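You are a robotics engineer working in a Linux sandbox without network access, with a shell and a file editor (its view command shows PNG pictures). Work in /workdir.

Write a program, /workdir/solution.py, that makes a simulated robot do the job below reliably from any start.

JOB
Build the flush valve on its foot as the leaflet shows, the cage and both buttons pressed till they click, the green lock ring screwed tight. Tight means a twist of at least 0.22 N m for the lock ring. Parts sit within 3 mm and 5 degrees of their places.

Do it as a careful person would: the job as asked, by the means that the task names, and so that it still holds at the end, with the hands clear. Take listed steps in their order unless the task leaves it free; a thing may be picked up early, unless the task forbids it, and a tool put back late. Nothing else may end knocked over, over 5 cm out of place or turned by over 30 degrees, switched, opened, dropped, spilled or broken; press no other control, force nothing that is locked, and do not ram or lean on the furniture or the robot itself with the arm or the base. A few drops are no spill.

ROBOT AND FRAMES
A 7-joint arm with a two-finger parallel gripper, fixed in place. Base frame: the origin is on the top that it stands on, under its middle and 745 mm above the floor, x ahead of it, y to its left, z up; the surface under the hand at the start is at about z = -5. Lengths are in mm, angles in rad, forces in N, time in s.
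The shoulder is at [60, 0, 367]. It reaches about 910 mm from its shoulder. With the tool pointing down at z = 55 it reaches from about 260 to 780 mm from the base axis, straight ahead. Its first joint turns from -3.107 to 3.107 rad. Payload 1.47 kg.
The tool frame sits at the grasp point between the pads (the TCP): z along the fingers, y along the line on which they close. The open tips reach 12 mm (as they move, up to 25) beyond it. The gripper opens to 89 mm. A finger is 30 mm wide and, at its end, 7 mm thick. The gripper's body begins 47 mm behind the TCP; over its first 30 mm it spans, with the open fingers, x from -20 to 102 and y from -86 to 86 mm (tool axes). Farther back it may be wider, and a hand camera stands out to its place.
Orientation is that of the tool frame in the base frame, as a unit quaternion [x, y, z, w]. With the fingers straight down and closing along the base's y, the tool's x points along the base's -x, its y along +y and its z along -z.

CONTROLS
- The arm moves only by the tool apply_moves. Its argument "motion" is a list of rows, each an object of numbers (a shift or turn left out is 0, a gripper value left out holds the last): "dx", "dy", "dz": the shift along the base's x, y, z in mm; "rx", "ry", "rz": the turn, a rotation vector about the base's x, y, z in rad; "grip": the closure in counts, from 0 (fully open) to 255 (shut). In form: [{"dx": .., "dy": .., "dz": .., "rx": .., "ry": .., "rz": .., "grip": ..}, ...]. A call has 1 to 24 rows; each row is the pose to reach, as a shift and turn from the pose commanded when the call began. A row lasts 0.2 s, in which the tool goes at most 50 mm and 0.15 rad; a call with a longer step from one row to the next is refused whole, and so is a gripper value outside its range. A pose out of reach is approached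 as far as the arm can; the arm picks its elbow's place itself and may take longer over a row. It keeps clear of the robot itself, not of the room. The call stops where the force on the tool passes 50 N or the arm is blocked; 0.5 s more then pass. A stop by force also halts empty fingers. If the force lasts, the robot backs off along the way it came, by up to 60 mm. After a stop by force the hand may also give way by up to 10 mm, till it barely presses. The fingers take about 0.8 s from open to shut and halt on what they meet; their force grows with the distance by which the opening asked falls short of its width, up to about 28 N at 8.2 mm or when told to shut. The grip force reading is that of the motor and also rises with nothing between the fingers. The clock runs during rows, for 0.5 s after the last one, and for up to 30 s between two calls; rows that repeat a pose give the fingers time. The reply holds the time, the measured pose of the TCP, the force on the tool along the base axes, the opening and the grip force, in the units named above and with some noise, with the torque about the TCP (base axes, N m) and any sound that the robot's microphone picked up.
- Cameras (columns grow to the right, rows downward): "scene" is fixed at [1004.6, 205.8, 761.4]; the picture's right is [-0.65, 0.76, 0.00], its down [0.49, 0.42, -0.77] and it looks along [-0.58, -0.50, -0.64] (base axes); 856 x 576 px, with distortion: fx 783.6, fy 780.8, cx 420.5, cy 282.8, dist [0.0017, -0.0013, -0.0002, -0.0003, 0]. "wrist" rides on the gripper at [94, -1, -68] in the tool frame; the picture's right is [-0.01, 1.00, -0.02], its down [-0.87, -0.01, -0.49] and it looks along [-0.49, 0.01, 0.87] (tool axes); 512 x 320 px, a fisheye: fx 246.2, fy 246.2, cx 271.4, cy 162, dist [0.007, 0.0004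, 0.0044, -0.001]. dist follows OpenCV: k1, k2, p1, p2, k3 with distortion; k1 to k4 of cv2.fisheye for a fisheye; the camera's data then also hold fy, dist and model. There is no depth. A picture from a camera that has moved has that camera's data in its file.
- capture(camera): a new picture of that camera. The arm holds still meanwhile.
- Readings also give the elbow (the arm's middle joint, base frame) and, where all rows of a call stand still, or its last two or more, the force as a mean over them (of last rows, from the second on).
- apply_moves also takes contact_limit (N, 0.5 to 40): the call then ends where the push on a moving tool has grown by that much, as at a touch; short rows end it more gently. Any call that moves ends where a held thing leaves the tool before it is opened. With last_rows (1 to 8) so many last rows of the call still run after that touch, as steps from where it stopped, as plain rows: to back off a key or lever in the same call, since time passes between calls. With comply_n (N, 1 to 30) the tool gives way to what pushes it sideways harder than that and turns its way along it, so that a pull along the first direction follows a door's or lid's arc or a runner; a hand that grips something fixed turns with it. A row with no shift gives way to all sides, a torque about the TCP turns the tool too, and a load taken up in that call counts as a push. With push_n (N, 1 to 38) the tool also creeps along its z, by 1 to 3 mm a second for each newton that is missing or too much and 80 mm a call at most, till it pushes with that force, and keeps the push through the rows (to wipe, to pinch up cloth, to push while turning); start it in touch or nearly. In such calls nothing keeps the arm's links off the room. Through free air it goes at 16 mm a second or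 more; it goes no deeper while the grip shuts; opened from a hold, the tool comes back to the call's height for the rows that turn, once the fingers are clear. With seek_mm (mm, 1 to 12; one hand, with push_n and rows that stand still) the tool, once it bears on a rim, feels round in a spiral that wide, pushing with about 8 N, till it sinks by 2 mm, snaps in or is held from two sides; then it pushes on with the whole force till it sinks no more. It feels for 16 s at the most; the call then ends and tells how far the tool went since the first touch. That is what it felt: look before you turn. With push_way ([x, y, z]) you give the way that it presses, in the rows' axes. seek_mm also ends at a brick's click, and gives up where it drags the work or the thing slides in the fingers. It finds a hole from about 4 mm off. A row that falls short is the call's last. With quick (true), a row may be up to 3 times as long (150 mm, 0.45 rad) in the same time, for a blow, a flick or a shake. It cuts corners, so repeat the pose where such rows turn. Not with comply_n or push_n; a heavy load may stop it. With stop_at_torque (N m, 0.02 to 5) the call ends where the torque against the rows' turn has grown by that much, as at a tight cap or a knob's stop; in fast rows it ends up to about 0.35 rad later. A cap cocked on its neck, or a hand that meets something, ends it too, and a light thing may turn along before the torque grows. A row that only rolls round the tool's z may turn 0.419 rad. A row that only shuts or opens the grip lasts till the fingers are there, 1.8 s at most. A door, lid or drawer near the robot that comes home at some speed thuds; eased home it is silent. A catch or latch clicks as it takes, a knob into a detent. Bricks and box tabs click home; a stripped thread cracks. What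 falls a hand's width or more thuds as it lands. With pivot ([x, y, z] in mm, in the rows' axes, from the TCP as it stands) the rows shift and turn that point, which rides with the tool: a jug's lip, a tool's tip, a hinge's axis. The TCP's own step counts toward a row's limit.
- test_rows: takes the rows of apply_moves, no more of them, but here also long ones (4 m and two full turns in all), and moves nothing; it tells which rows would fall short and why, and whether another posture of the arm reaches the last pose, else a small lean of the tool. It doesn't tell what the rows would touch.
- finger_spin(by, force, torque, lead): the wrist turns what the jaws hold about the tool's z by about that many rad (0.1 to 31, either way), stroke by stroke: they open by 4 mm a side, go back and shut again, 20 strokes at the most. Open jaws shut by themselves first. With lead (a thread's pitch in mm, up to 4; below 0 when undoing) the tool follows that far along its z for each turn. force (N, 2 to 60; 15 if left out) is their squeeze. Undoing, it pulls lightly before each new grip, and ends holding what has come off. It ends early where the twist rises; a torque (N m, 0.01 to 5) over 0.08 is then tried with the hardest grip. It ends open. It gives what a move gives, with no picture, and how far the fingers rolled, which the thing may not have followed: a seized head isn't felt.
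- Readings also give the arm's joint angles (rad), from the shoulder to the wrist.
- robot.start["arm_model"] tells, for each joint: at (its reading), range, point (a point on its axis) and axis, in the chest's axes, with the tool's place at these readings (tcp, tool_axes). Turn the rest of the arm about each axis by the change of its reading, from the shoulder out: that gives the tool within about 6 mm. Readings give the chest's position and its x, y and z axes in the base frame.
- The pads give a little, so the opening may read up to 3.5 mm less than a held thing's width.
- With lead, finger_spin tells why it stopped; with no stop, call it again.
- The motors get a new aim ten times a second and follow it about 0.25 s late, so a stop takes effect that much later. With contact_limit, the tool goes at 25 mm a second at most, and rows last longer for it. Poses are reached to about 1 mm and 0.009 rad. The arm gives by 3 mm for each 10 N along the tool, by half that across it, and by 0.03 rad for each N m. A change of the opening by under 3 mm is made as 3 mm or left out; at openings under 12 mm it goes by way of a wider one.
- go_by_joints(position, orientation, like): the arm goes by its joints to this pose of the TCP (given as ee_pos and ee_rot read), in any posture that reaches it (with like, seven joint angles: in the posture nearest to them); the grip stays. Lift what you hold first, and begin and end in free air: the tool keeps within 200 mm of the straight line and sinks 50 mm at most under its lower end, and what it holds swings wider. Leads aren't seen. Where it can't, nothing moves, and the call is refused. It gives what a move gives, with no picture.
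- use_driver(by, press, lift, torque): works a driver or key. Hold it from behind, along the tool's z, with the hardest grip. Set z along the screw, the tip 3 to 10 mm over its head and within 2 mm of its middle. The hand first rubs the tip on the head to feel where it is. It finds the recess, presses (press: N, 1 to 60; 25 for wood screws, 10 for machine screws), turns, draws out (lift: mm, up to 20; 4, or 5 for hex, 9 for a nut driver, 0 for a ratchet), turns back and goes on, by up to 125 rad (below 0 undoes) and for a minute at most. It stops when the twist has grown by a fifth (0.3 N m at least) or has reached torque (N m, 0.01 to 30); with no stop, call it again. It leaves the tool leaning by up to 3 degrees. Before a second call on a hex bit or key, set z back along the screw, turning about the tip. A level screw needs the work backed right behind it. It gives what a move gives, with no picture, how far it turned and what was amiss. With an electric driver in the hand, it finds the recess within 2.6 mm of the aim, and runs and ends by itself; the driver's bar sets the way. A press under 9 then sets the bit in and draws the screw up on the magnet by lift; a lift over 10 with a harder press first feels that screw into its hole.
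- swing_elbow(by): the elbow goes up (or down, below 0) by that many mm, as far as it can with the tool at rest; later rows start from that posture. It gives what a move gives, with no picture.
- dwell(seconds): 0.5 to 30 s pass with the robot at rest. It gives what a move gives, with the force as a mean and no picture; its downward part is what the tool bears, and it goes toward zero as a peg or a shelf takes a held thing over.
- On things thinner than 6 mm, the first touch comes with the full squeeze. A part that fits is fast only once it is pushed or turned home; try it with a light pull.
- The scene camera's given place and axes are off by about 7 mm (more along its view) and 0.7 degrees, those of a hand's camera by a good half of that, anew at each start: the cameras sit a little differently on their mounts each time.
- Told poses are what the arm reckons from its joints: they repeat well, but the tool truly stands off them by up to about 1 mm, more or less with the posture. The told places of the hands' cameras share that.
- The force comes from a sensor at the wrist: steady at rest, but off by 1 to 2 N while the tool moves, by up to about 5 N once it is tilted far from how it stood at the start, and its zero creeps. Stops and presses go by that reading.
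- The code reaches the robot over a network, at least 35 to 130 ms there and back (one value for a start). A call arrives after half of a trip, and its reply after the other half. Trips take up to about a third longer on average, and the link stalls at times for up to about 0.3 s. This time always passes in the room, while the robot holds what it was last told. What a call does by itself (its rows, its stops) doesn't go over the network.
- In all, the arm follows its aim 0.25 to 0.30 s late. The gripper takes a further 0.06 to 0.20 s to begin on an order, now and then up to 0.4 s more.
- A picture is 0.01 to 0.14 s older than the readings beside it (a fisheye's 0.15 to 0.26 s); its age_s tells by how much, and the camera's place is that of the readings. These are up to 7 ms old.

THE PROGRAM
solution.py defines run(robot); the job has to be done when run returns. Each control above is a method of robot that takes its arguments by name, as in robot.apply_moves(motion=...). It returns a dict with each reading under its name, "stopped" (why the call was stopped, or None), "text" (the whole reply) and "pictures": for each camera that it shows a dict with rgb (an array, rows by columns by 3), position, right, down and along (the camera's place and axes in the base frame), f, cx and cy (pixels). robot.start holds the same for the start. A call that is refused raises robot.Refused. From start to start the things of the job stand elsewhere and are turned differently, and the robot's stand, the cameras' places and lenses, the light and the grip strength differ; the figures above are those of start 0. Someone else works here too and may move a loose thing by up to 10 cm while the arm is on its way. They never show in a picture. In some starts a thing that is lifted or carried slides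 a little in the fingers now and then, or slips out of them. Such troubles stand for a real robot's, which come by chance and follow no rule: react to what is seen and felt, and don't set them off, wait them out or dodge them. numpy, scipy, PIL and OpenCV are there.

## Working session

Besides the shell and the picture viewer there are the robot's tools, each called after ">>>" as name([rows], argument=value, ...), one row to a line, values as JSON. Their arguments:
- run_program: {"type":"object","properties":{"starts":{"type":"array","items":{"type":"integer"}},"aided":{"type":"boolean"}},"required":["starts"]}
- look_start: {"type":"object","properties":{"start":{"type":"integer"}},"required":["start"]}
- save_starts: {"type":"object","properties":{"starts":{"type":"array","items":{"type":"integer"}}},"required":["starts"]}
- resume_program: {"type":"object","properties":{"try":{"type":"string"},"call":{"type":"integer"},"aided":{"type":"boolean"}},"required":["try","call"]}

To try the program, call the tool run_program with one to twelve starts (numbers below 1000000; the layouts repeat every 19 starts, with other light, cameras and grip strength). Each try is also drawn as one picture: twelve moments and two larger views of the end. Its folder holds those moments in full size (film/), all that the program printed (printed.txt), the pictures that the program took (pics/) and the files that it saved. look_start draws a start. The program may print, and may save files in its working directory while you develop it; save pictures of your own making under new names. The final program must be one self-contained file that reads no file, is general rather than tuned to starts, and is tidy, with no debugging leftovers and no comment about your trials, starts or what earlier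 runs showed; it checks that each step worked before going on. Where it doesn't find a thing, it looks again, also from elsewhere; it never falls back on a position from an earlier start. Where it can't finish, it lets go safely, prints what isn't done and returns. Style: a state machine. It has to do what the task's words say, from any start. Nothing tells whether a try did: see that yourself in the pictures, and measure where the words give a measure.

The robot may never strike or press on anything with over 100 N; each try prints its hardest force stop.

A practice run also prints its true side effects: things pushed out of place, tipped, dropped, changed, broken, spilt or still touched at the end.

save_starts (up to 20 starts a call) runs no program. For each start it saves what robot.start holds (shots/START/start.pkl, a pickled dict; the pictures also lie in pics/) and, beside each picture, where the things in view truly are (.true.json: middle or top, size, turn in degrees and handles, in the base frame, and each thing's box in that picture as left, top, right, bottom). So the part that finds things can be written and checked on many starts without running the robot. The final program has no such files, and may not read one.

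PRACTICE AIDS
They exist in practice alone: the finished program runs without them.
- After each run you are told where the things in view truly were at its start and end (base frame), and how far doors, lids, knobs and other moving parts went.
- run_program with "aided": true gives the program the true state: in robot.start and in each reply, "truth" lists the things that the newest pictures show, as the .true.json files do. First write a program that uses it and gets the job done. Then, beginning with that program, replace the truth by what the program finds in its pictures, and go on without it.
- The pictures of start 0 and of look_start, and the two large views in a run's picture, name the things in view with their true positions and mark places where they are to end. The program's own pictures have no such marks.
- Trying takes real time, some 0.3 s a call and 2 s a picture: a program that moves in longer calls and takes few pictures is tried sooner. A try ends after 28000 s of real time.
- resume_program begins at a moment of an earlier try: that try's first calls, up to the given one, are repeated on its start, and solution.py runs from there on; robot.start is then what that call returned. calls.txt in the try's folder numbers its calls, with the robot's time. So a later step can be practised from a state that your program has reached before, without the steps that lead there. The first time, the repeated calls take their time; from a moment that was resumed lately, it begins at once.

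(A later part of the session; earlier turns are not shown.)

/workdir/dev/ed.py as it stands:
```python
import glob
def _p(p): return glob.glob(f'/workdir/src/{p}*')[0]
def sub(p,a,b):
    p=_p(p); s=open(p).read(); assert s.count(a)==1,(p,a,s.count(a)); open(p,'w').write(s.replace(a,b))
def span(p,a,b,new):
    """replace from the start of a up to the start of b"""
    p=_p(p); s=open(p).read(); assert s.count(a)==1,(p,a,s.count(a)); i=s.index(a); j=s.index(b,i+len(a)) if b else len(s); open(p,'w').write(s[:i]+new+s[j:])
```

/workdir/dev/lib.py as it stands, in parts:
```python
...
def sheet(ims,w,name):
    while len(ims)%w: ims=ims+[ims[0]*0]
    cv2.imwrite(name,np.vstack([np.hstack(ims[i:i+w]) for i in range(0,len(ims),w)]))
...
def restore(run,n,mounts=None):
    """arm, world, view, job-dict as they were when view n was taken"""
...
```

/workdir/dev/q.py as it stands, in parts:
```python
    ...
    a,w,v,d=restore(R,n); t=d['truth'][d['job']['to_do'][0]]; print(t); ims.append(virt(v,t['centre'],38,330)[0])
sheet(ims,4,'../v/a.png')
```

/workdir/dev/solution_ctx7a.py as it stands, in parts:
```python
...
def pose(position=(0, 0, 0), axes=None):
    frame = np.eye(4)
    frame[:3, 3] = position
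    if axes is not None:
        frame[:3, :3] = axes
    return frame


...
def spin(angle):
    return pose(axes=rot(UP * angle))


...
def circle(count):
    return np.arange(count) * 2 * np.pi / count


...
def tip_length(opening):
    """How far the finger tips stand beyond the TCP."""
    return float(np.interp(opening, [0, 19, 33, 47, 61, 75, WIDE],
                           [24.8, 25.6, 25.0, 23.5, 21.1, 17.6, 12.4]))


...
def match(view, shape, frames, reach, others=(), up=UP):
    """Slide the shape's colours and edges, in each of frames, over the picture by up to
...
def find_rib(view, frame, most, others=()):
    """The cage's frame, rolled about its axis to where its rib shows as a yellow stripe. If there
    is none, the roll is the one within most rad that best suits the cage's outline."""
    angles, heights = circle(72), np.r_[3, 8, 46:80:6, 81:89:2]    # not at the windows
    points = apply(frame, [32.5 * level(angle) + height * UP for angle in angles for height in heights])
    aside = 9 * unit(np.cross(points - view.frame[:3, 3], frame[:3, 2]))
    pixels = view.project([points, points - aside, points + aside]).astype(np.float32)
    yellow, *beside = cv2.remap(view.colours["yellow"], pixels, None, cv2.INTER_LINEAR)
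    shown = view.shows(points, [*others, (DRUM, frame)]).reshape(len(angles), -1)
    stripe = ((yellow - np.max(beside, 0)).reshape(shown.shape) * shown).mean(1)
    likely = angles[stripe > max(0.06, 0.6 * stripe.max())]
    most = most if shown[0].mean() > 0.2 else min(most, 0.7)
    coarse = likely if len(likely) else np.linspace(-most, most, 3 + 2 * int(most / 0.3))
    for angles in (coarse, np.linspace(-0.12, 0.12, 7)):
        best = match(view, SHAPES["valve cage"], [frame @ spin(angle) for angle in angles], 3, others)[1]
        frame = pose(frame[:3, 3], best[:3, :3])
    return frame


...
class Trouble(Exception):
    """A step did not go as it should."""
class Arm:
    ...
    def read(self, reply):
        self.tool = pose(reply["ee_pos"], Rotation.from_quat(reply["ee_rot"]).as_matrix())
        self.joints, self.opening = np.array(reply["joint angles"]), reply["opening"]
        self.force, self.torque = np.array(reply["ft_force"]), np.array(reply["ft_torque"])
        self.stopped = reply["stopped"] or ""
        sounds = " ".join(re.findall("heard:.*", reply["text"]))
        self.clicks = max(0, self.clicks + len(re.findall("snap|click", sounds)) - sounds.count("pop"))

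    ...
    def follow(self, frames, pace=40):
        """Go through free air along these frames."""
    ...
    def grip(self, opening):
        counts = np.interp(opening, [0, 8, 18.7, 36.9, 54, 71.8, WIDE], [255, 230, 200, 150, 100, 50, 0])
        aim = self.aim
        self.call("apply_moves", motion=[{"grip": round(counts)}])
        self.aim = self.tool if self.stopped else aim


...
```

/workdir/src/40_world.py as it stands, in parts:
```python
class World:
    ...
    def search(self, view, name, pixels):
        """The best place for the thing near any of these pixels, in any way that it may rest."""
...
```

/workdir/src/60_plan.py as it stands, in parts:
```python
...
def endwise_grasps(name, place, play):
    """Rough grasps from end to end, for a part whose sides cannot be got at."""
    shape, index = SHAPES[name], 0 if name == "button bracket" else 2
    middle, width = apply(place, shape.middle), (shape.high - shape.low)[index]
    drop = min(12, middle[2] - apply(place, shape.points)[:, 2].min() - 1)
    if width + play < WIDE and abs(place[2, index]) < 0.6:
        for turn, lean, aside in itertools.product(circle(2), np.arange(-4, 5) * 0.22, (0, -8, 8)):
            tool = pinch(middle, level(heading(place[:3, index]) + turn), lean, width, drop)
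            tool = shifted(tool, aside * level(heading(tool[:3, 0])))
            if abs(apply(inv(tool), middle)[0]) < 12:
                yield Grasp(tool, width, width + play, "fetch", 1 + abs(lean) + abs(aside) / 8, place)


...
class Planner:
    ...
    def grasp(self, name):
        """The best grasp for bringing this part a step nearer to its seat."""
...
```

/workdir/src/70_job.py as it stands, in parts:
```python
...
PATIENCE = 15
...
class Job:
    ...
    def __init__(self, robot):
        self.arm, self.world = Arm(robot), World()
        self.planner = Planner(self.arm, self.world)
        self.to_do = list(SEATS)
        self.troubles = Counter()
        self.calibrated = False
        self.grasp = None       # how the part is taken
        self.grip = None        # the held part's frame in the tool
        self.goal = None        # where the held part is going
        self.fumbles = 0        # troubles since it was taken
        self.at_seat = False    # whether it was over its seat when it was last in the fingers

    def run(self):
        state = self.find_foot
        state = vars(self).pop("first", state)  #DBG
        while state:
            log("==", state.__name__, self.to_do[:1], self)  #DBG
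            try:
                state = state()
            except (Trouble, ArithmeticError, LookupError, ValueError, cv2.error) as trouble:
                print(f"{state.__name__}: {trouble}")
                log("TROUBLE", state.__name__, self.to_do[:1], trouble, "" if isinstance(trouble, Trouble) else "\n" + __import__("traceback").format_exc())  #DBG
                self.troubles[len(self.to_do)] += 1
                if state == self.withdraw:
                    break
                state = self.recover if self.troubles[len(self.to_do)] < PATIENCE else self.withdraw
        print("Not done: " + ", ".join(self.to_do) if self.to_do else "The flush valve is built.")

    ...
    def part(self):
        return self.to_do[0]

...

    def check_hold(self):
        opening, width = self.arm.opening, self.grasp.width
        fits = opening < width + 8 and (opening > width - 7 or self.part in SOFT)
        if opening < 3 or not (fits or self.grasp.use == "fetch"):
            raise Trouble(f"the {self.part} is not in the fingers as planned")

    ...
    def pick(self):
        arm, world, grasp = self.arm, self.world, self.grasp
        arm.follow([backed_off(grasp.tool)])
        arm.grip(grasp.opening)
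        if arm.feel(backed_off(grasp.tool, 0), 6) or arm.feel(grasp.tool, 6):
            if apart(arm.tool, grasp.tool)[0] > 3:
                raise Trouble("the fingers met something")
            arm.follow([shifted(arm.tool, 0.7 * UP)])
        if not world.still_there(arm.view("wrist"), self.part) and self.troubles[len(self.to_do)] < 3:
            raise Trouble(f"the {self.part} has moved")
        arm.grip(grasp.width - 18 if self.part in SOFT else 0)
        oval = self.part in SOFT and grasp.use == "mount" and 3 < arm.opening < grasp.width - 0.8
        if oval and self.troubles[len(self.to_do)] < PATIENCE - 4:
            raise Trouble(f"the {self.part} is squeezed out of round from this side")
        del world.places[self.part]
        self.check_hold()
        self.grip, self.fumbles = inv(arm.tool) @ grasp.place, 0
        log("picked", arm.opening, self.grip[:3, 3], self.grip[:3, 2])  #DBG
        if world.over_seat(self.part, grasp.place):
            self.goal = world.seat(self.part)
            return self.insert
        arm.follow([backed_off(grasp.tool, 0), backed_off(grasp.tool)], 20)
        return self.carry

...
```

>>> run_program(starts=[309,461,310,421])

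```text
start 309: the program ran to its end; ended at 636 s after 299 calls; force stops 0; side effects: none; picture: runs/063_start309/film.png
truly, at the start (base frame, mm): valve seal middle [702.0, -81.0, -1.0], turned -105.0 degrees; overflow tube middle [873.0, -354.0, 44.0], turned 19.0 degrees; float middle [579.0, -318.0, 5.0], turned -9.0 degrees; button bracket middle [398.0, -272.0, 1.0], turned 53.0 degrees; valve cage middle [327.0, -135.0, 18.0], turned -51.0 degrees; lock ring middle [485.0, -3.0, 3.0], turned -180.0 degrees; full flush button middle [580.0, -512.0, -1.0], turned 154.0 degrees; half flush button middle [562.0, -246.0, -2.0], turned -37.0 degrees; leaflet middle [321.0, -416.0, 124.0], turned 144.0 degrees
truly, at the end (base frame, mm): overflow tube middle [488.0, -200.0, 79.0], turned 129.0 degrees; button bracket middle [496.0, -191.0, 106.0], turned 142.0 degrees; valve cage middle [490.0, -198.0, 70.0], turned 141.0 degrees; lock ring middle [488.0, -200.0, 117.0], turned 180.0 degrees; full flush button middle [524.0, -173.0, 132.0], turned -57.0 degrees; half flush button middle [506.0, -159.0, 132.0], turned -125.0 degrees; leaflet middle [321.0, -416.0, 124.0], turned 144.0 degrees
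The flush valve is built.

start 461: the program ran to its end; ended at 614 s after 290 calls; force stops 0; side effects: none; picture: runs/063_start461/film.png
truly, at the start (base frame, mm): valve seal middle [702.0, -81.0, 0.0], turned -105.0 degrees; overflow tube middle [873.0, -354.0, 45.0], turned 19.0 degrees; float middle [579.0, -318.0, 7.0], turned -9.0 degrees; button bracket middle [398.0, -272.0, 3.0], turned 53.0 degrees; valve cage middle [327.0, -135.0, 19.0], turned -51.0 degrees; lock ring middle [485.0, -3.0, 5.0], turned -180.0 degrees; full flush button middle [580.0, -512.0, 1.0], turned 154.0 degrees; half flush button middle [562.0, -246.0, -1.0], turned -37.0 degrees
truly, at the end (base frame, mm): valve seal middle [487.0, -200.0, 32.0], turned -100.0 degrees; overflow tube middle [488.0, -200.0, 80.0], turned 130.0 degrees; button bracket middle [495.0, -190.0, 107.0], turned 140.0 degrees; valve cage middle [490.0, -198.0, 71.0], turned 141.0 degrees; lock ring middle [488.0, -200.0, 118.0], turned 174.0 degrees; full flush button middle [524.0, -173.0, 133.0], turned -59.0 degrees; half flush button middle [507.0, -159.0, 133.0], turned -127.0 degrees; leaflet middle [321.0, -416.0, 125.0], turned 144.0 degrees
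The flush valve is built.

start 310: the program ran to its end; ended at 648 s after 301 calls; force stops 1, the hardest at 50 N; side effects: none; picture: runs/063_start310/film.png
truly, at the start (base frame, mm): valve seal middle [539.0, -203.0, 4.0], turned 139.0 degrees; overflow tube middle [484.0, -282.0, 49.0], turned 95.0 degrees; float middle [312.0, -58.0, 11.0], turned 154.0 degrees; button bracket middle [177.0, -139.0, 7.0], turned 172.0 degrees; valve cage middle [204.0, -272.0, 25.0], turned -33.0 degrees; lock ring middle [409.0, -293.0, 9.0], turned -5.0 degrees; full flush button middle [336.0, -187.0, 5.0], turned 48.0 degrees; half flush button middle [457.0, -163.0, 3.0], turned 64.0 degrees; button stand middle [620.0, -362.0, 10.0], turned 121.0 degrees; leaflet middle [232.0, -475.0, 129.0], turned 169.0 degrees
truly, at the end (base frame, mm): valve seal middle [313.0, -257.0, 36.0], turned 135.0 degrees; overflow tube middle [313.0, -257.0, 84.0], turned 89.0 degrees; button bracket middle [314.0, -245.0, 111.0], turned 175.0 degrees; valve cage middle [313.0, -254.0, 75.0], turned 175.0 degrees; lock ring middle [312.0, -257.0, 122.0], turned -80.0 degrees; full flush button middle [328.0, -215.0, 137.0], turned -47.0 degrees; half flush button middle [305.0, -213.0, 137.0], turned 67.0 degrees; leaflet middle [232.0, -475.0, 129.0], turned 169.0 degrees
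pick: the valve seal is squeezed out of round from this side
approach: the full flush button is no longer there
The flush valve is built.

start 421: the program ran to its end; ended at 623 s after 279 calls; force stops 0; side effects: none; picture: runs/063_start421/film.png
truly, at the start (base frame, mm): valve seal middle [504.0, -506.0, 7.0], turned 55.0 degrees; overflow tube middle [311.0, -110.0, 52.0], turned -25.0 degrees; float middle [387.0, -294.0, 14.0], turned 122.0 degrees; button bracket middle [329.0, -408.0, 10.0], turned 136.0 degrees; valve cage middle [108.0, -213.0, 27.0], turned -82.0 degrees; lock ring middle [154.0, -404.0, 12.0], turned -39.0 degrees; full flush button middle [447.0, -66.0, 8.0], turned -55.0 degrees; half flush button middle [414.0, -189.0, 6.0], turned -164.0 degrees; leaflet middle [221.0, -570.0, 133.0], turned 178.0 degrees
truly, at the end (base frame, mm): valve seal middle [254.0, -275.0, 39.0], turned -38.0 degrees; overflow tube middle [254.0, -276.0, 87.0], turned -34.0 degrees; button bracket middle [253.0, -263.0, 114.0], turned -178.0 degrees; valve cage middle [254.0, -273.0, 78.0], turned -177.0 degrees; lock ring middle [254.0, -276.0, 125.0], turned -50.0 degrees; full flush button middle [263.0, -231.0, 140.0], turned 28.0 degrees; half flush button middle [240.0, -232.0, 140.0], turned 51.0 degrees; leaflet middle [221.0, -570.0, 133.0], turned 178.0 degrees
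pick: the valve seal has moved
carry: the part slipped out of the fingers
The flush valve is built.
```

```bash
cd /workdir; ./sm 063_start310; grep -B6 -A2 "passed its limit" runs/063_start310/log.txt | cut -c1-300 | sed 's/; the commanded pose.*//'; ./sm 063_start309 | head -4; grep -h "^grasp overflow" runs/063_start309/log.txt runs/063_start461/log.txt | cut -c1-90
```

```text
## 063_start310
29 seal mount 17: L0.96 
   !pick the valve seal is squeezed out of round from this side 
43 seal mount 17: L0.96 H0.82/0.81 f37.4 f37.3 s-1.1 f-1.2 V0.87/0.83/0.3 
64 tube mount 28: L0.74 H0.67/0.57 f-0.5 V0.77/0.87/-0.5 
82 float mount 48: L0.94 H0.90/0.83 f0.2 V0.69/0.92/0.0 
103 cage stand 58: L0.90 H0.48/0.78 SLID(3,2) d0.6 
123 cage mount 37: L0.94 H0.83/0.82 f1.5 snap V0.85/0.82/0.1 
148 bracket fetch 54: L0.87 H0.69/0.87 d-0.1 
167 bracket mount 54: L0.73 H0.67/0.83 f25.7 f25.7 s0.0 f0.0 V0.64/0.79/0.6 
188 ring mount 49: L0.97 H0.90/0.91 f16.3 f16.6 s5.6 f5.6 spin-4.8 spin0.0T V0.80/0.99/0.5 S0.86/-0.1 
218 half mount 15: L0.90 H0.94/0.92 f0.7 t-0.0 snap V0.81/0.76/0.4 
   !approach the full flush button is no longer there 
257 full fetch 62.70: L0.24 H0.25/0.32 d0.2 
276 full mount 21: L0.80 H0.89/0.89 f1.3 t-0.0 snap V0.80/0.72/-0.8
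   # 258 apply {'n': 2} 572.30 [342.3, -143.3, 82.6] F [0.5, 0.4, -0.4] o 80.80 
   # 259 apply {'n': 1, 'grip': 24} 573.10 [342.3, -143.3, 82.6] F [0.6, 0.2, -0.7] o 80.80 mean force: [0.5, 0.27, -0.43]
   # 260 apply {'contact_limit': 6, 'n': 16} 576.90 [337.1, -177.9, 38.0] F [0.5, 0.5, -0.8] o 80.80 
   # 261 apply {'contact_limit': 6, 'n': 6} 578.70 [336.9, -177.7, 23.5] F [0.7, 0.7, -0.1] o 80.80 
   view 262 wrist
last look 0.77 0.24
   # 263 apply {'n': 1, 'grip': 255} 580.50 [339.8, -172.0, 28.9] F [-1.3, 2.7, 2.2] o 12.80 mean force: [1.81, 1.92, 2.99] / stops so far: 1, the hardest at 50 N / stopped in row 1: the force on the tool passed its limit at 50 N (the readings are from after the stop)
picked 12.80 [ 5.02 28.83 32.41] [-0.08 -0.99 -0.12]
   # 264 apply {'n': 7} 582.50 [342.8, -146.0, 80.7] F [0.6, -0.2, -0.7] o 12.80 stops so far: 1, the hardest at 50 N
## 063_start309
26 seal mount 17: L0.92 H0.62/0.70 f37.2 f34.6 f33.4 s-0.9 f-1.3 V0.84/0.85/-0.2 
48 tube fetch 28: L0.87 H0.73/0.67 d-0.4 
67 tube mount 28: L0.93 H0.69/0.75 f-1.0 V0.79/0.77/0.8 
grasp overflow tube fetch 28 cost 20.39 32.33 play 18 z [ 0.74 -0.33 -0.58] x [ 0.53 -0.23
grasp overflow tube fetch 28 cost 12.61 24.57 play 18 z [ 0.75 -0.32 -0.58] x [ 0.53 -0.23
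grasp overflow tube mount 28 cost 1.52 2.70 play 18 z [-0. -0. -1.] x [-0.5   0.87 -0.  ]
grasp overflow tube mount 28 cost 0.00 1.17 play 18 z [-0.  0. -1.] x [-0.5   0.87  0.  ]
grasp overflow tube fetch 28 cost 17.70 29.65 play 18 z [ 0.74 -0.33 -0.58] x [ 0.53 -0.23
grasp overflow tube fetch 28 cost 13.01 24.98 play 18 z [ 0.74 -0.33 -0.58] x [ 0.53 -0.23
grasp overflow tube mount 28 cost 1.53 2.70 play 18 z [-0. -0. -1.] x [-0.5   0.87 -0.  ]
grasp overflow tube mount 28 cost 0.00 1.17 play 18 z [ 0.  0. -1.] x [-0.5   0.87  0.  ]
```

```bash
cd /workdir && grep -n "^grasp full\|^   view\|^track full\|TROUBLE" runs/063_start310/log.txt | tail -32 | cut -c1-150; cat > dev/t_sheet.py <<'EOF'
from lib import *
L=[]
for x in sys.argv[1:]:
    R,ns=x.split(':')
    for n in ns.split(','):
        a=restore(R,n)[2].rgb[:,:,::-1].astype(np.uint8).copy(); a=cv2.resize(a,(512,320)); cv2.putText(a,f'{R[9:]}:{n}',(5,20),0,.6,(255,0,255),2); L.append(a)
sheet(L,3,'../v/a.png')
EOF
ls runs/063_start310/views | sort -n | tail -16 | tr '\n' ' '
```

```text
456:   view 184 wrist
459:   view 185 scene
468:   view 188 wrist
477:   view 193 wrist
485:   view 197 wrist
508:   view 209 wrist
513:   view 211 wrist
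516:   view 213 wrist
519:   view 214 scene
528:   view 218 wrist
536:   view 223 wrist
545:   view 228 wrist
572:   view 243 wrist
575:   view 244 scene
578:grasp full flush button mount 21.80 cost 6.23 8.65 play 18.00 z [-0.12 -0.29 -0.95] x [ 0.3  -0.92  0.24]
583:   view 248 wrist
585:TROUBLE approach ['full flush button'] the full flush button is no longer there 
590:   view 252 wrist
592:   view 253 scene
596:grasp full flush button fetch 62.70 cost 7.12 19.81 play 18.00 z [-0.09 -0.61 -0.79] x [ 0.12  0.78 -0.61]
601:   view 257 wrist
603:grasp full flush button fetch 62.70 cost 5.42 18.10 play 18.00 z [-0.1  -0.61 -0.79] x [ 0.12  0.78 -0.61]
609:   view 262 wrist
617:   view 266 wrist
625:   view 271 wrist
629:   view 272 scene
632:grasp full flush button mount 21.80 cost 2.48 4.79 play 18.00 z [ 0.36 -0.05 -0.93] x [ 0.92 -0.12  0.37]
637:   view 276 wrist
640:grasp full flush button mount 21.80 cost 1.26 3.57 play 18.00 z [ 0.36 -0.05 -0.93] x [ 0.92 -0.12  0.37]
646:   view 281 wrist
655:   view 286 wrist
680:   view 300 wrist
223.pkl 228.pkl 243.pkl 244.pkl 248.pkl 252.pkl 253.pkl 257.pkl 262.pkl 266.pkl 271.pkl 272.pkl 276.pkl 281.pkl 286.pkl 300.pkl 
```

```bash
cd /workdir && ./py t_sheet.py 063_start310:248,257,262,266,271 060_start310:$(grep -B1 "^last look" runs/060_start310/log.txt | grep view | tail -2 | head -1 | awk '{print $2}'); for R in runs/0[2-6]*; do [ -f $R/log.txt ] && awk -v R=${R:5} '/^grasp/{g=$0} /^picked/{ if (g ~ /button fetch 6[23]/) print R, substr(g,7,32), $0}' $R/log.txt; done
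```

```text
023_start0 full flush button fetch 63 cost  picked 64.80 [-10.49  31.64  18.71] [ 0.05 -0.99 -0.13]
023_start5 half flush button fetch 63 cost  picked 18.40 [ 20.4  -35.65  17.7 ] [-0.26  0.96  0.1 ]
024_start6 full flush button fetch 63 cost  picked 25.10 [13.19 22.69 30.55] [-0.08 -0.99 -0.14]
024_start8 half flush button fetch 63 cost  picked 64.40 [-12.3   32.07  18.83] [ 0.05 -1.   -0.06]
025_start6 full flush button fetch 62.70 co picked 23.50 [ 5.29 29.81 30.38] [-0.08 -0.99 -0.13]
025_start6 full flush button fetch 62.70 co picked 64.80 [12.34 31.75 18.86] [-0.08 -0.99 -0.1 ]
025_start8 half flush button fetch 62.90 co picked 64.40 [-12.99  31.73  19.  ] [ 0.05 -1.   -0.07]
049_start43 half flush button fetch 62.90 co picked 12.30 [  6.96 -31.21  26.57] [-0.05  1.   -0.06]
053_start44 full flush button fetch 62.70 co picked 17.30 [ 5.97 32.35 31.5 ] [-0.08 -0.99 -0.11]
053_start81 half flush button fetch 62.90 co picked 12.20 [  7.61 -32.71  26.14] [-0.05  1.   -0.06]
057_start5 half flush button fetch 62.90 co picked 12.20 [  7.73 -32.72  25.73] [-0.05  1.   -0.06]
060_start304 full flush button fetch 62.70 co picked 64.90 [-11.49  30.96  18.94] [ 0.06 -0.99 -0.12]
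060_start310 full flush button fetch 62.70 co picked 23.90 [ 5.24 29.76 30.54] [-0.08 -0.99 -0.12]
060_start312 half flush button fetch 62.90 co picked 64.40 [-12.75  31.99  18.57] [ 0.05 -1.   -0.06]
063_start310 full flush button fetch 62.70 co picked 12.80 [ 5.02 28.83 32.41] [-0.08 -0.99 -0.12]
```

View /workdir/v/a.png

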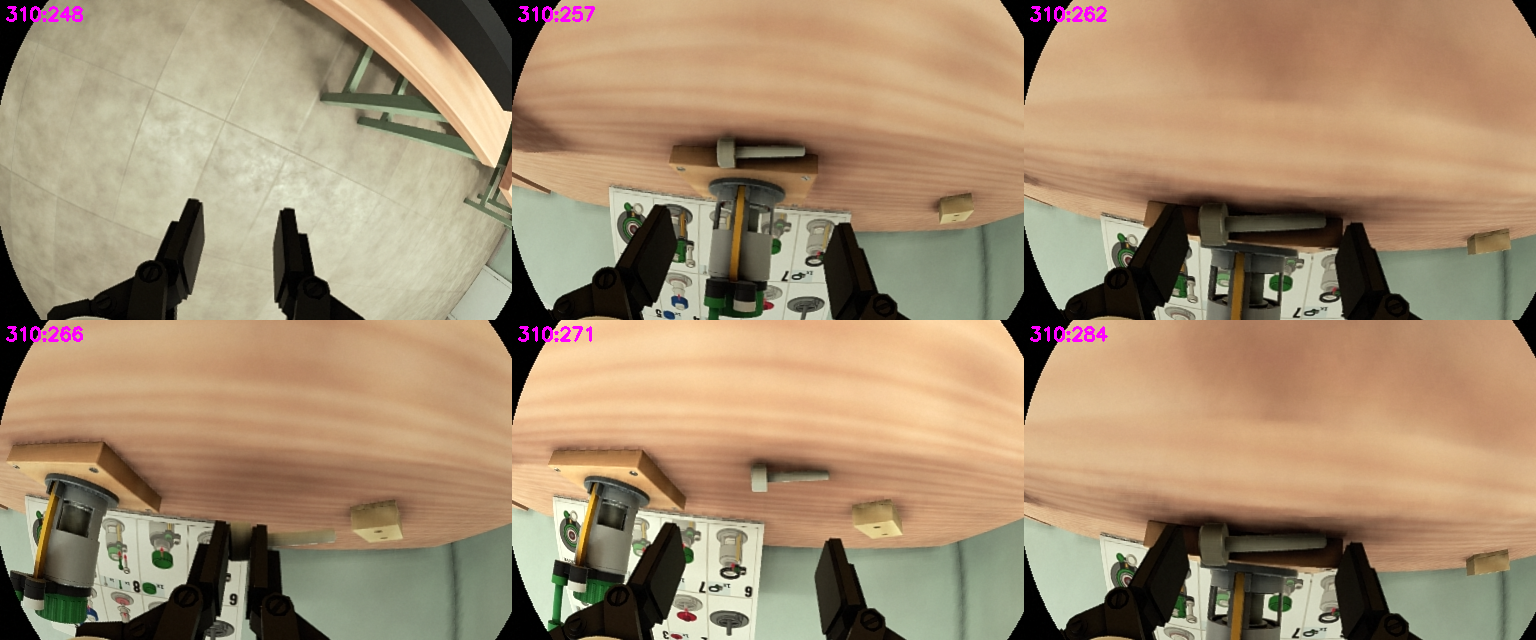

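```bash
cd /workdir && cat > dev/e5.py <<'EOF'
from ed import *
sub('70','''        arm.grip(grasp.width - 18 if self.part in SOFT else 0)
        oval = self.part in SOFT and grasp.use == "mount" and 3 < arm.opening < grasp.width - 0.8
        if oval and self.troubles[len(self.to_do)] < PATIENCE - 4:
            raise Trouble(f"the {self.part} is squeezed out of round from this side")
''','''        self.squeeze()
''')
sub('70','''    def check_hold(self):
''','''    def squeeze(self):
        """Shut the fingers on the part. Their tips come forward as they shut, so the hand draws
        back where a wide grasp meets nothing at its width."""
        arm, width = self.arm, self.grasp.width
        if width > 55:
            arm.grip(width - 10)
            if arm.opening < width - 7:
                arm.follow([arm.aim @ pose((tip_length(width) - tip_length(0) - 3) * UP)])
        arm.grip(width - 18 if self.part in SOFT else 0)
        oval = self.part in SOFT and self.grasp.use == "mount" and 3 < arm.opening < width - 0.8
        if oval and self.setbacks < PATIENCE - 4:
            raise Trouble(f"the {self.part} is squeezed out of round from this side")

    def check_hold(self):
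''')
sub('60','''        for turn, lean, aside in itertools.product(circle(2), np.arange(-4, 5) * 0.22, (0, -8, 8)):
''','''        for turn, lean, aside in itertools.product(circle(2), np.arange(-4, 5) * 0.22, range(-8, 9, 4)):
''')
sub('60','1 + abs(lean) + abs(aside) / 8, place)','1 + abs(lean) + aside ** 2 / 32, place)')
s=open('/workdir/src/70_job.py').read()
s=s.replace('self.troubles[len(self.to_do)]','self.setbacks').replace('        self.troubles = Counter()\n','        self.setbacks = 0       # troubles with the present part\n')
s=s.replace('''        self.at_seat = False
        if self.to_do.pop(0)''','''        self.at_seat, self.setbacks = False, 0
        if self.to_do.pop(0)''')
open('/workdir/src/70_job.py','w').write(s)
sub('35','''        best = match(view, SHAPES["valve cage"], [frame @ spin(angle) for angle in angles], 3, others)[1]
        frame = pose(frame[:3, 3], best[:3, :3])
''','''        frames = [frame @ spin(angle) for angle in angles]
        frame = pose(frame[:3, 3], match(view, SHAPES["valve cage"], frames, 3, others)[1][:3, :3])
''')
EOF
./py e5.py; grep -n "troubles\b\|setbacks" src/70_job.py dev/sab.py dev/harness.py | cut -c1-150
```

```text
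src/70_job.py:14:        self.setbacks = 0       # troubles with the present part
src/70_job.py:19:        self.fumbles = 0        # troubles since it was taken
src/70_job.py:32:                self.setbacks += 1
src/70_job.py:35:                state = self.recover if self.setbacks < PATIENCE else self.withdraw
src/70_job.py:116:            self.setbacks += 3
src/70_job.py:129:        if oval and self.setbacks < PATIENCE - 4:
src/70_job.py:207:        return self.inspect if self.setbacks > 1 else self.approach
src/70_job.py:213:                              2.4 * self.setbacks + np.array([-0.7, 0, 0.7]))
src/70_job.py:244:        if not world.still_there(arm.view("wrist"), self.part) and self.setbacks < 3:
src/70_job.py:394:        self.at_seat, self.setbacks = False, 0
```

>>> run_program(starts=[405,537,423,529,453,548,409,402])

```text
start 405: the program ran to its end; ended at 703 s after 320 calls; force stops 0; side effects: none; picture: runs/064_start405/film.png
truly, at the start (base frame, mm): valve seal middle [539.0, -203.0, 1.0], turned 139.0 degrees; overflow tube middle [484.0, -282.0, 46.0], turned 95.0 degrees; float middle [312.0, -58.0, 8.0], turned 154.0 degrees; button bracket middle [177.0, -139.0, 4.0], turned 172.0 degrees; valve cage middle [204.0, -272.0, 22.0], turned -33.0 degrees; lock ring middle [409.0, -293.0, 6.0], turned -5.0 degrees; full flush button middle [336.0, -187.0, 2.0], turned 48.0 degrees; half flush button middle [457.0, -163.0, 0.0], turned 64.0 degrees
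truly, at the end (base frame, mm): valve seal middle [313.0, -257.0, 33.0], turned 135.0 degrees; overflow tube middle [312.0, -257.0, 81.0], turned 88.0 degrees; button bracket middle [313.0, -245.0, 108.0], turned 174.0 degrees; valve cage middle [313.0, -254.0, 72.0], turned 174.0 degrees; lock ring middle [312.0, -257.0, 119.0], turned -81.0 degrees; full flush button middle [328.0, -215.0, 134.0], turned 1.0 degrees; half flush button middle [305.0, -213.0, 134.0], turned 63.0 degrees; leaflet middle [232.0, -475.0, 126.0], turned 169.0 degrees
pick: the valve seal is squeezed out of round from this side
pick: the part slipped out of the fingers
The flush valve is built.

start 537: the program ran to its end; ended at 638 s after 295 calls; force stops 0; side effects: none; picture: runs/064_start537/film.png
truly, at the start (base frame, mm): valve seal middle [260.0, 292.0, -2.0], turned -15.0 degrees; overflow tube middle [533.0, 463.0, 43.0], turned 109.0 degrees; float middle [497.0, 169.0, 5.0], turned 81.0 degrees; button bracket middle [451.0, -12.0, 1.0], turned 143.0 degrees; valve cage middle [314.0, -82.0, 17.0], turned 39.0 degrees; lock ring middle [182.0, 75.0, 3.0], turned -90.0 degrees; full flush button middle [691.0, 170.0, -1.0], turned -116.0 degrees; half flush button middle [425.0, 152.0, -3.0], turned 53.0 degrees; button stand middle [576.0, 311.0, 4.0], turned -159.0 degrees
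truly, at the end (base frame, mm): valve seal middle [379.0, 78.0, 30.0], turned -10.0 degrees; overflow tube middle [379.0, 78.0, 78.0], turned 115.0 degrees; button bracket middle [369.0, 86.0, 105.0], turned -129.0 degrees; valve cage middle [377.0, 80.0, 69.0], turned -129.0 degrees; lock ring middle [379.0, 78.0, 116.0], turned -95.0 degrees; full flush button middle [352.0, 114.0, 131.0], turned 92.0 degrees; half flush button middle [337.0, 97.0, 131.0], turned -36.0 degrees; leaflet middle [595.0, -89.0, 123.0], turned -126.0 degrees
pick: the lock ring has moved
The flush valve is built.

start 423: the program ran to its end; ended at 593 s after 267 calls; force stops 0; side effects: none; picture: runs/064_start423/film.png
truly, at the start (base frame, mm): valve seal middle [387.0, -176.0, 7.0], turned 75.0 degrees; overflow tube middle [215.0, 97.0, 52.0], turned -161.0 degrees; float middle [509.0, 61.0, 13.0], turned 171.0 degrees; button bracket middle [690.0, 15.0, 9.0], turned -127.0 degrees; valve cage middle [761.0, -121.0, 26.0], turned 129.0 degrees; lock ring middle [603.0, -253.0, 11.0], turned 0.0 degrees; full flush button middle [508.0, 256.0, 7.0], turned -26.0 degrees; half flush button middle [526.0, -11.0, 5.0], turned 143.0 degrees; button stand middle [367.0, 140.0, 12.0], turned -69.0 degrees
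truly, at the end (base frame, mm): valve seal middle [600.0, -56.0, 39.0], turned 80.0 degrees; overflow tube middle [601.0, -57.0, 87.0], turned -156.0 degrees; button bracket middle [593.0, -66.0, 113.0], turned -40.0 degrees; valve cage middle [598.0, -59.0, 77.0], turned -40.0 degrees; lock ring middle [600.0, -57.0, 124.0], turned -4.0 degrees; full flush button middle [564.0, -83.0, 139.0], turned 137.0 degrees; half flush button middle [582.0, -97.0, 139.0], turned -127.0 degrees; button stand middle [367.0, 141.0, 12.0], turned -69.0 degrees
The flush valve is built.

start 529: the program ran to its end; ended at 541 s after 254 calls; force stops 0; side effects: none; picture: runs/064_start529/film.png
truly, at the start (base frame, mm): valve seal middle [744.0, 91.0, 4.0], turned 153.0 degrees; overflow tube middle [479.0, 102.0, 49.0], turned -33.0 degrees; float middle [592.0, 124.0, 10.0], turned -19.0 degrees; button bracket middle [228.0, 224.0, 6.0], turned 52.0 degrees; valve cage middle [390.0, 379.0, 23.0], turned 49.0 degrees; lock ring middle [339.0, 180.0, 8.0], turned -77.0 degrees; full flush button middle [618.0, 293.0, 4.0], turned 103.0 degrees; half flush button middle [738.0, 253.0, 2.0], turned 17.0 degrees
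truly, at the end (base frame, mm): valve seal middle [474.0, 203.0, 36.0], turned 160.0 degrees; overflow tube middle [474.0, 203.0, 84.0], turned -26.0 degrees; button bracket middle [472.0, 215.0, 110.0], turned -174.0 degrees; valve cage middle [473.0, 206.0, 74.0], turned -173.0 degrees; lock ring middle [473.0, 203.0, 121.0], turned -82.0 degrees; full flush button middle [480.0, 247.0, 136.0], turned 174.0 degrees; half flush button middle [457.0, 245.0, 136.0], turned 69.0 degrees; leaflet middle [456.0, -89.0, 129.0], turned -174.0 degrees
pick: the float has moved
The flush valve is built.

start 453: the program ran to its end; ended at 535 s after 249 calls; force stops 0; side effects: none; picture: runs/064_start453/film.png
truly, at the start (base frame, mm): valve seal middle [767.0, -108.0, 7.0], turned 153.0 degrees; overflow tube middle [501.0, -97.0, 52.0], turned -33.0 degrees; float middle [614.0, -75.0, 13.0], turned -19.0 degrees; button bracket middle [250.0, 25.0, 9.0], turned 52.0 degrees; valve cage middle [413.0, 180.0, 26.0], turned 49.0 degrees; lock ring middle [362.0, -19.0, 11.0], turned -77.0 degrees; full flush button middle [641.0, 94.0, 7.0], turned 103.0 degrees; half flush button middle [761.0, 54.0, 5.0], turned 17.0 degrees; leaflet middle [478.0, -288.0, 132.0], turned -174.0 degrees
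truly, at the end (base frame, mm): valve seal middle [496.0, 5.0, 39.0], turned 159.0 degrees; overflow tube middle [496.0, 4.0, 87.0], turned -27.0 degrees; button bracket middle [494.0, 16.0, 113.0], turned -174.0 degrees; valve cage middle [496.0, 7.0, 77.0], turned -173.0 degrees; lock ring middle [496.0, 4.0, 124.0], turned -80.0 degrees; full flush button middle [502.0, 49.0, 140.0], turned 56.0 degrees; half flush button middle [479.0, 46.0, 140.0], turned 26.0 degrees; leaflet middle [478.0, -288.0, 132.0], turned -174.0 degrees
The flush valve is built.

start 548: the program ran to its end; ended at 519 s after 239 calls; force stops 0; side effects: none; picture: runs/064_start548/film.png
truly, at the start (base frame, mm): valve seal middle [596.0, -379.0, 0.0], turned 153.0 degrees; overflow tube middle [331.0, -368.0, 45.0], turned -33.0 degrees; float middle [443.0, -346.0, 7.0], turned -19.0 degrees; valve cage middle [242.0, -91.0, 20.0], turned 49.0 degrees; lock ring middle [191.0, -289.0, 5.0], turned -77.0 degrees; full flush button middle [470.0, -177.0, 1.0], turned 103.0 degrees; half flush button middle [590.0, -217.0, -1.0], turned 17.0 degrees; button stand middle [670.0, -281.0, 6.0], turned -133.0 degrees
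truly, at the end (base frame, mm): valve seal middle [325.0, -267.0, 32.0], turned 159.0 degrees; overflow tube middle [325.0, -267.0, 80.0], turned -27.0 degrees; button bracket middle [324.0, -254.0, 107.0], turned -174.0 degrees; valve cage middle [325.0, -264.0, 71.0], turned -174.0 degrees; lock ring middle [325.0, -267.0, 118.0], turned -81.0 degrees; full flush button middle [332.0, -221.0, 133.0], turned 175.0 degrees; half flush button middle [309.0, -224.0, 133.0], turned -80.0 degrees; leaflet middle [307.0, -559.0, 125.0], turned -174.0 degrees
The flush valve is built.

start 409: the program ran to its end; ended at 570 s after 254 calls; force stops 0; side effects: none; picture: runs/064_start409/film.png
truly, at the start (base frame, mm): valve seal middle [554.0, 62.0, 3.0], turned 42.0 degrees; overflow tube middle [551.0, -31.0, 48.0], turned 143.0 degrees; float middle [178.0, -177.0, 10.0], turned -46.0 degrees; button bracket middle [256.0, 5.0, 6.0], turned 118.0 degrees; valve cage middle [307.0, -236.0, 22.0], turned -89.0 degrees; lock ring middle [445.0, -191.0, 8.0], turned 93.0 degrees; full flush button middle [525.0, 185.0, 4.0], turned 66.0 degrees; half flush button middle [811.0, -87.0, 2.0], turned -44.0 degrees; leaflet middle [563.0, -354.0, 128.0], turned -139.0 degrees
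truly, at the end (base frame, mm): valve seal middle [418.0, -82.0, 35.0], turned 36.0 degrees; overflow tube middle [419.0, -83.0, 83.0], turned 136.0 degrees; button bracket middle [411.0, -73.0, 110.0], turned -142.0 degrees; valve cage middle [416.0, -80.0, 74.0], turned -141.0 degrees; lock ring middle [418.0, -82.0, 121.0], turned 80.0 degrees; full flush button middle [400.0, -41.0, 136.0], turned 50.0 degrees; half flush button middle [382.0, -55.0, 136.0], turned -48.0 degrees; leaflet middle [563.0, -354.0, 128.0], turned -139.0 degrees
The flush valve is built.

start 402: the program ran to its end; ended at 580 s after 252 calls; force stops 0; side effects: none; picture: runs/064_start402/film.png
truly, at the start (base frame, mm): valve seal middle [533.0, -296.0, 2.0], turned 145.0 degrees; overflow tube middle [138.0, -488.0, 47.0], turned 65.0 degrees; float middle [322.0, -412.0, 9.0], turned -148.0 degrees; button bracket middle [436.0, -470.0, 5.0], turned -134.0 degrees; valve cage middle [241.0, -692.0, 21.0], turned 8.0 degrees; lock ring middle [431.0, -645.0, 7.0], turned 51.0 degrees; full flush button middle [94.0, -352.0, 3.0], turned 35.0 degrees; half flush button middle [217.0, -386.0, 1.0], turned -74.0 degrees
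truly, at the end (base frame, mm): valve seal middle [304.0, -545.0, 34.0], turned 148.0 degrees; overflow tube middle [303.0, -545.0, 82.0], turned 64.0 degrees; button bracket middle [292.0, -546.0, 109.0], turned -87.0 degrees; valve cage middle [300.0, -545.0, 73.0], turned -88.0 degrees; lock ring middle [303.0, -545.0, 120.0], turned 45.0 degrees; full flush button middle [259.0, -536.0, 135.0], turned 120.0 degrees; half flush button middle [261.0, -559.0, 135.0], turned 175.0 degrees; button stand middle [339.0, -196.0, 8.0], turned -37.0 degrees
The flush valve is built.
```

```bash
cd /workdir; for R in runs/064*; do awk -v R=${R:5} '/^grasp/{g=$0} /^last look/{on=(g ~ /button fetch 6[23]/); if(on) print R} on&&/^   #/{print substr($0,1,125)} /^picked/{on=0}' $R/log.txt; done; python3 - <<'EOF'
import re,glob
# largest forces outside of deliberate presses
out=[]
for R in sorted(glob.glob('/workdir/runs/06[0-9]*/log.txt')):
    st=''
    for l in open(R):
        if l.startswith('=='): st=' '.join(l.split()[1:4])
        m=re.search(r' F \[(.*?)\]',l)
        if m and not st.startswith('press'):
            f=sum(float(x)**2 for x in m[1].split(','))**.5
            if f>8: out.append((round(f),R[14:26],st,l.strip()[:50]))
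for o in sorted(out,reverse=True)[:14]: print(*o)
EOF
./sm '064_start405' | cut -c1-130
```

```text
064_start405
   # 276 apply {'n': 1, 'grip': 104} 610.70 [343.5, -177.7, 24.3] F [4.6, 3.8, 5.3] o 53.80 mean force: [3.44, 2.96, 3.68]
   # 277 apply {'n': 2} 611.70 [339.3, -175.5, 27.6] F [0.4, 0.9, -0.8] o 52.80 
   # 278 apply {'n': 1, 'grip': 255} 613.10 [340.0, -173.9, 28.8] F [0.6, 3.5, 2.7] o 12.50 mean force: [0.64, 2.45, 1.89]
064_start423
   # 187 apply {'n': 1, 'grip': 103} 448.40 [523.4, -3.7, 27.3] F [-0.1, 2.4, 3.9] o 53.90 mean force: [0.34, 2.14, 3.69]
   # 188 apply {'n': 2} 449.50 [520.6, -1.9, 30.7] F [1.4, 0.1, -0.3] o 53.60 
   # 189 apply {'n': 1, 'grip': 255} 451.00 [520.9, -1.9, 31.1] F [1.6, -0.2, 0.6] o 12.50 mean force: [1.48, 0.04, 0.23]
064_start537
   # 207 apply {'n': 1, 'grip': 103} 483.00 [430.7, 156.7, 19.3] F [2.3, -0.7, 5.1] o 53.60 mean force: [1.65, -0.84, 2.5]
   # 208 apply {'n': 2} 483.90 [433.1, 157.8, 23.2] F [0.7, -1.0, -0.5] o 53.30 
   # 209 apply {'n': 1, 'grip': 255} 485.40 [433.3, 158.0, 23.5] F [0.6, -0.6, 0.1] o 12.50 mean force: [0.61, -0.89, -0.09]
14 060_start312 insert ['half flush # 207 apply {'push_n': 10, 'seek_mm': 4, 'n': 3} 4
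14 060_start310 pick ['full flush # 285 apply {'n': 1, 'grip': 255} 631.80 [338.5, -
13 064_start405 insert ['full flush # 305 apply {'push_n': 10, 'seek_mm': 4, 'n': 3} 6
13 063_start421 insert ['lock ring'] # 208 apply {'push_n': 10, 'seek_mm': 4, 'n': 3} 4
10 064_start405 insert ['full flush # 306 apply {'push_n': 2, 'n': 8} 680.30 [351.1, -
10 064_start402 insert ['lock ring'] # 187 apply {'push_n': 10, 'seek_mm': 4, 'n': 3} 3
9 060_start312 insert ['half flush # 208 apply {'push_n': 2, 'n': 8} 491.10 [571.8, -
9 060_start305 insert ['button bracket'] # 166 apply {'push_n': 10, 'seek_mm': 4, 'n': 3} 3
9 060_start300 insert ['float'] call # 97 apply {'push_n': 10, 'seek_mm': 4, 'n': 3} 20
## 064_start405
26 seal mount 17: L0.97 
   !pick the valve seal is squeezed out of round from this side 
40 seal mount 17: L0.96 H0.84/0.83 f36.8 f36.8 s-1.0 f-1.0 V0.84/0.84/-1.0 
61 tube mount 28: L0.57 H0.66/0.53 f-1.2 V0.73/0.78/0.3 
79 float mount 48: L0.98 H0.86/0.82 f0.6 V0.71/0.96/0.3 
103 cage stand 58: L0.89 H0.43/0.59 d5.1 
124 cage mount 37: L0.94 H0.73/0.76 f1.0 snap V0.81/0.77/-0.5 
150 bracket fetch 54: L0.81 H0.91/0.91 d0.1 
168 bracket mount 54: L0.78 
   !pick the part slipped out of the fingers 
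182 bracket mount 54: L0.73 H0.69/0.81 f24.6 f22.2 f22.3 s18.7 f18.7 s-0.1 f-0.1 V0.62/0.78/0.7 
206 ring mount 49: L0.96 H0.82/0.86 f16.0 f16.3 s5.4 f5.4 spin-5.3 spin-0.2T V0.79/0.98/0.8 S0.84/-0.6 
236 half mount 15: L0.90 H0.86/0.90 f13.4 f13.5 s0.5 f0.5 t0.0 snap V0.82/0.76/-1.4 
270 full fetch 62.70: L0.25 H0.29/0.28 d0.9 
291 full mount 21: L0.82 H0.89/0.86 f12.8 f12.6 s-0.6 f-0.1 t0.3 snap V0.77/0.68/-1.3
```

>>> save_starts(starts=[600,601,602,603,604,605,606,607,608,609,610,611,612,613,614,615,616,617,618,619])

```text
shots/600: start.pkl, pics/000_scene.true.json, pics/000_wrist.true.json
shots/601: start.pkl, pics/000_scene.true.json, pics/000_wrist.true.json
shots/602: start.pkl, pics/000_scene.true.json, pics/000_wrist.true.json
shots/603: start.pkl, pics/000_scene.true.json, pics/000_wrist.true.json
shots/604: start.pkl, pics/000_scene.true.json, pics/000_wrist.true.json
shots/605: start.pkl, pics/000_scene.true.json, pics/000_wrist.true.json
shots/606: start.pkl, pics/000_scene.true.json, pics/000_wrist.true.json
shots/607: start.pkl, pics/000_scene.true.json, pics/000_wrist.true.json
shots/608: start.pkl, pics/000_scene.true.json, pics/000_wrist.true.json
shots/609: start.pkl, pics/000_scene.true.json, pics/000_wrist.true.json
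shots/610: start.pkl, pics/000_scene.true.json, pics/000_wrist.true.json
shots/611: start.pkl, pics/000_scene.true.json, pics/000_wrist.true.json
shots/612: start.pkl, pics/000_scene.true.json, pics/000_wrist.true.json
shots/613: start.pkl, pics/000_scene.true.json, pics/000_wrist.true.json
shots/614: start.pkl, pics/000_scene.true.json, pics/000_wrist.true.json
shots/615: start.pkl, pics/000_scene.true.json, pics/000_wrist.true.json
shots/616: start.pkl, pics/000_scene.true.json, pics/000_wrist.true.json
shots/617: start.pkl, pics/000_scene.true.json, pics/000_wrist.true.json
shots/618: start.pkl, pics/000_scene.true.json, pics/000_wrist.true.json
shots/619: start.pkl, pics/000_scene.true.json, pics/000_wrist.true.json
```

>>> save_starts(starts=[620,621,622,623,624,625,626,627,628,629,630,631,632,633,634,635,636,637,638,639])

```text
shots/620: start.pkl, pics/000_scene.true.json, pics/000_wrist.true.json
shots/621: start.pkl, pics/000_scene.true.json, pics/000_wrist.true.json
shots/622: start.pkl, pics/000_scene.true.json, pics/000_wrist.true.json
shots/623: start.pkl, pics/000_scene.true.json, pics/000_wrist.true.json
shots/624: start.pkl, pics/000_scene.true.json, pics/000_wrist.true.json
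shots/625: start.pkl, pics/000_scene.true.json, pics/000_wrist.true.json
shots/626: start.pkl, pics/000_scene.true.json, pics/000_wrist.true.json
shots/627: start.pkl, pics/000_scene.true.json, pics/000_wrist.true.json
shots/628: start.pkl, pics/000_scene.true.json, pics/000_wrist.true.json
shots/629: start.pkl, pics/000_scene.true.json, pics/000_wrist.true.json
shots/630: start.pkl, pics/000_scene.true.json, pics/000_wrist.true.json
shots/631: start.pkl, pics/000_scene.true.json, pics/000_wrist.true.json
shots/632: start.pkl, pics/000_scene.true.json, pics/000_wrist.true.json
shots/633: start.pkl, pics/000_scene.true.json, pics/000_wrist.true.json
shots/634: start.pkl, pics/000_scene.true.json, pics/000_wrist.true.json
shots/635: start.pkl, pics/000_scene.true.json, pics/000_wrist.true.json
shots/636: start.pkl, pics/000_scene.true.json, pics/000_wrist.true.json
shots/637: start.pkl, pics/000_scene.true.json, pics/000_wrist.true.json
shots/638: start.pkl, pics/000_scene.true.json, pics/000_wrist.true.json
shots/639: start.pkl, pics/000_scene.true.json, pics/000_wrist.true.json
```

>>> save_starts(starts=[640,641,642,643,644,645,646,647,648,649,650,651,652,653,654,655,656,657,658,659])

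```text
shots/640: start.pkl, pics/000_scene.true.json, pics/000_wrist.true.json
shots/641: start.pkl, pics/000_scene.true.json, pics/000_wrist.true.json
shots/642: start.pkl, pics/000_scene.true.json, pics/000_wrist.true.json
shots/643: start.pkl, pics/000_scene.true.json, pics/000_wrist.true.json
shots/644: start.pkl, pics/000_scene.true.json, pics/000_wrist.true.json
shots/645: start.pkl, pics/000_scene.true.json, pics/000_wrist.true.json
shots/646: start.pkl, pics/000_scene.true.json, pics/000_wrist.true.json
shots/647: start.pkl, pics/000_scene.true.json, pics/000_wrist.true.json
shots/648: start.pkl, pics/000_scene.true.json, pics/000_wrist.true.json
shots/649: start.pkl, pics/000_scene.true.json, pics/000_wrist.true.json
shots/650: start.pkl, pics/000_scene.true.json, pics/000_wrist.true.json
shots/651: start.pkl, pics/000_scene.true.json, pics/000_wrist.true.json
shots/652: start.pkl, pics/000_scene.true.json, pics/000_wrist.true.json
shots/653: start.pkl, pics/000_scene.true.json, pics/000_wrist.true.json
shots/654: start.pkl, pics/000_scene.true.json, pics/000_wrist.true.json
shots/655: start.pkl, pics/000_scene.true.json, pics/000_wrist.true.json
shots/656: start.pkl, pics/000_scene.true.json, pics/000_wrist.true.json
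shots/657: start.pkl, pics/000_scene.true.json, pics/000_wrist.true.json
shots/658: start.pkl, pics/000_scene.true.json, pics/000_wrist.true.json
shots/659: start.pkl, pics/000_scene.true.json, pics/000_wrist.true.json
```

>>> save_starts(starts=[660,661,662,663,664,665,666,667,668,669,670,671,672,673,674,675,676,677,678,679])

```text
shots/660: start.pkl, pics/000_scene.true.json, pics/000_wrist.true.json
shots/661: start.pkl, pics/000_scene.true.json, pics/000_wrist.true.json
shots/662: start.pkl, pics/000_scene.true.json, pics/000_wrist.true.json
shots/663: start.pkl, pics/000_scene.true.json, pics/000_wrist.true.json
shots/664: start.pkl, pics/000_scene.true.json, pics/000_wrist.true.json
shots/665: start.pkl, pics/000_scene.true.json, pics/000_wrist.true.json
shots/666: start.pkl, pics/000_scene.true.json, pics/000_wrist.true.json
shots/667: start.pkl, pics/000_scene.true.json, pics/000_wrist.true.json
shots/668: start.pkl, pics/000_scene.true.json, pics/000_wrist.true.json
shots/669: start.pkl, pics/000_scene.true.json, pics/000_wrist.true.json
shots/670: start.pkl, pics/000_scene.true.json, pics/000_wrist.true.json
shots/671: start.pkl, pics/000_scene.true.json, pics/000_wrist.true.json
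shots/672: start.pkl, pics/000_scene.true.json, pics/000_wrist.true.json
shots/673: start.pkl, pics/000_scene.true.json, pics/000_wrist.true.json
shots/674: start.pkl, pics/000_scene.true.json, pics/000_wrist.true.json
shots/675: start.pkl, pics/000_scene.true.json, pics/000_wrist.true.json
shots/676: start.pkl, pics/000_scene.true.json, pics/000_wrist.true.json
shots/677: start.pkl, pics/000_scene.true.json, pics/000_wrist.true.json
shots/678: start.pkl, pics/000_scene.true.json, pics/000_wrist.true.json
shots/679: start.pkl, pics/000_scene.true.json, pics/000_wrist.true.json
```

>>> save_starts(starts=[680,681,682,683,684,685,686,687,688,689,690,691,692,693,694,695,696,697,698,699])

```text
shots/680: start.pkl, pics/000_scene.true.json, pics/000_wrist.true.json
shots/681: start.pkl, pics/000_scene.true.json, pics/000_wrist.true.json
shots/682: start.pkl, pics/000_scene.true.json, pics/000_wrist.true.json
shots/683: start.pkl, pics/000_scene.true.json, pics/000_wrist.true.json
shots/684: start.pkl, pics/000_scene.true.json, pics/000_wrist.true.json
shots/685: start.pkl, pics/000_scene.true.json, pics/000_wrist.true.json
shots/686: start.pkl, pics/000_scene.true.json, pics/000_wrist.true.json
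shots/687: start.pkl, pics/000_scene.true.json, pics/000_wrist.true.json
shots/688: start.pkl, pics/000_scene.true.json, pics/000_wrist.true.json
shots/689: start.pkl, pics/000_scene.true.json, pics/000_wrist.true.json
shots/690: start.pkl, pics/000_scene.true.json, pics/000_wrist.true.json
shots/691: start.pkl, pics/000_scene.true.json, pics/000_wrist.true.json
shots/692: start.pkl, pics/000_scene.true.json, pics/000_wrist.true.json
shots/693: start.pkl, pics/000_scene.true.json, pics/000_wrist.true.json
shots/694: start.pkl, pics/000_scene.true.json, pics/000_wrist.true.json
shots/695: start.pkl, pics/000_scene.true.json, pics/000_wrist.true.json
shots/696: start.pkl, pics/000_scene.true.json, pics/000_wrist.true.json
shots/697: start.pkl, pics/000_scene.true.json, pics/000_wrist.true.json
shots/698: start.pkl, pics/000_scene.true.json, pics/000_wrist.true.json
shots/699: start.pkl, pics/000_scene.true.json, pics/000_wrist.true.json
```

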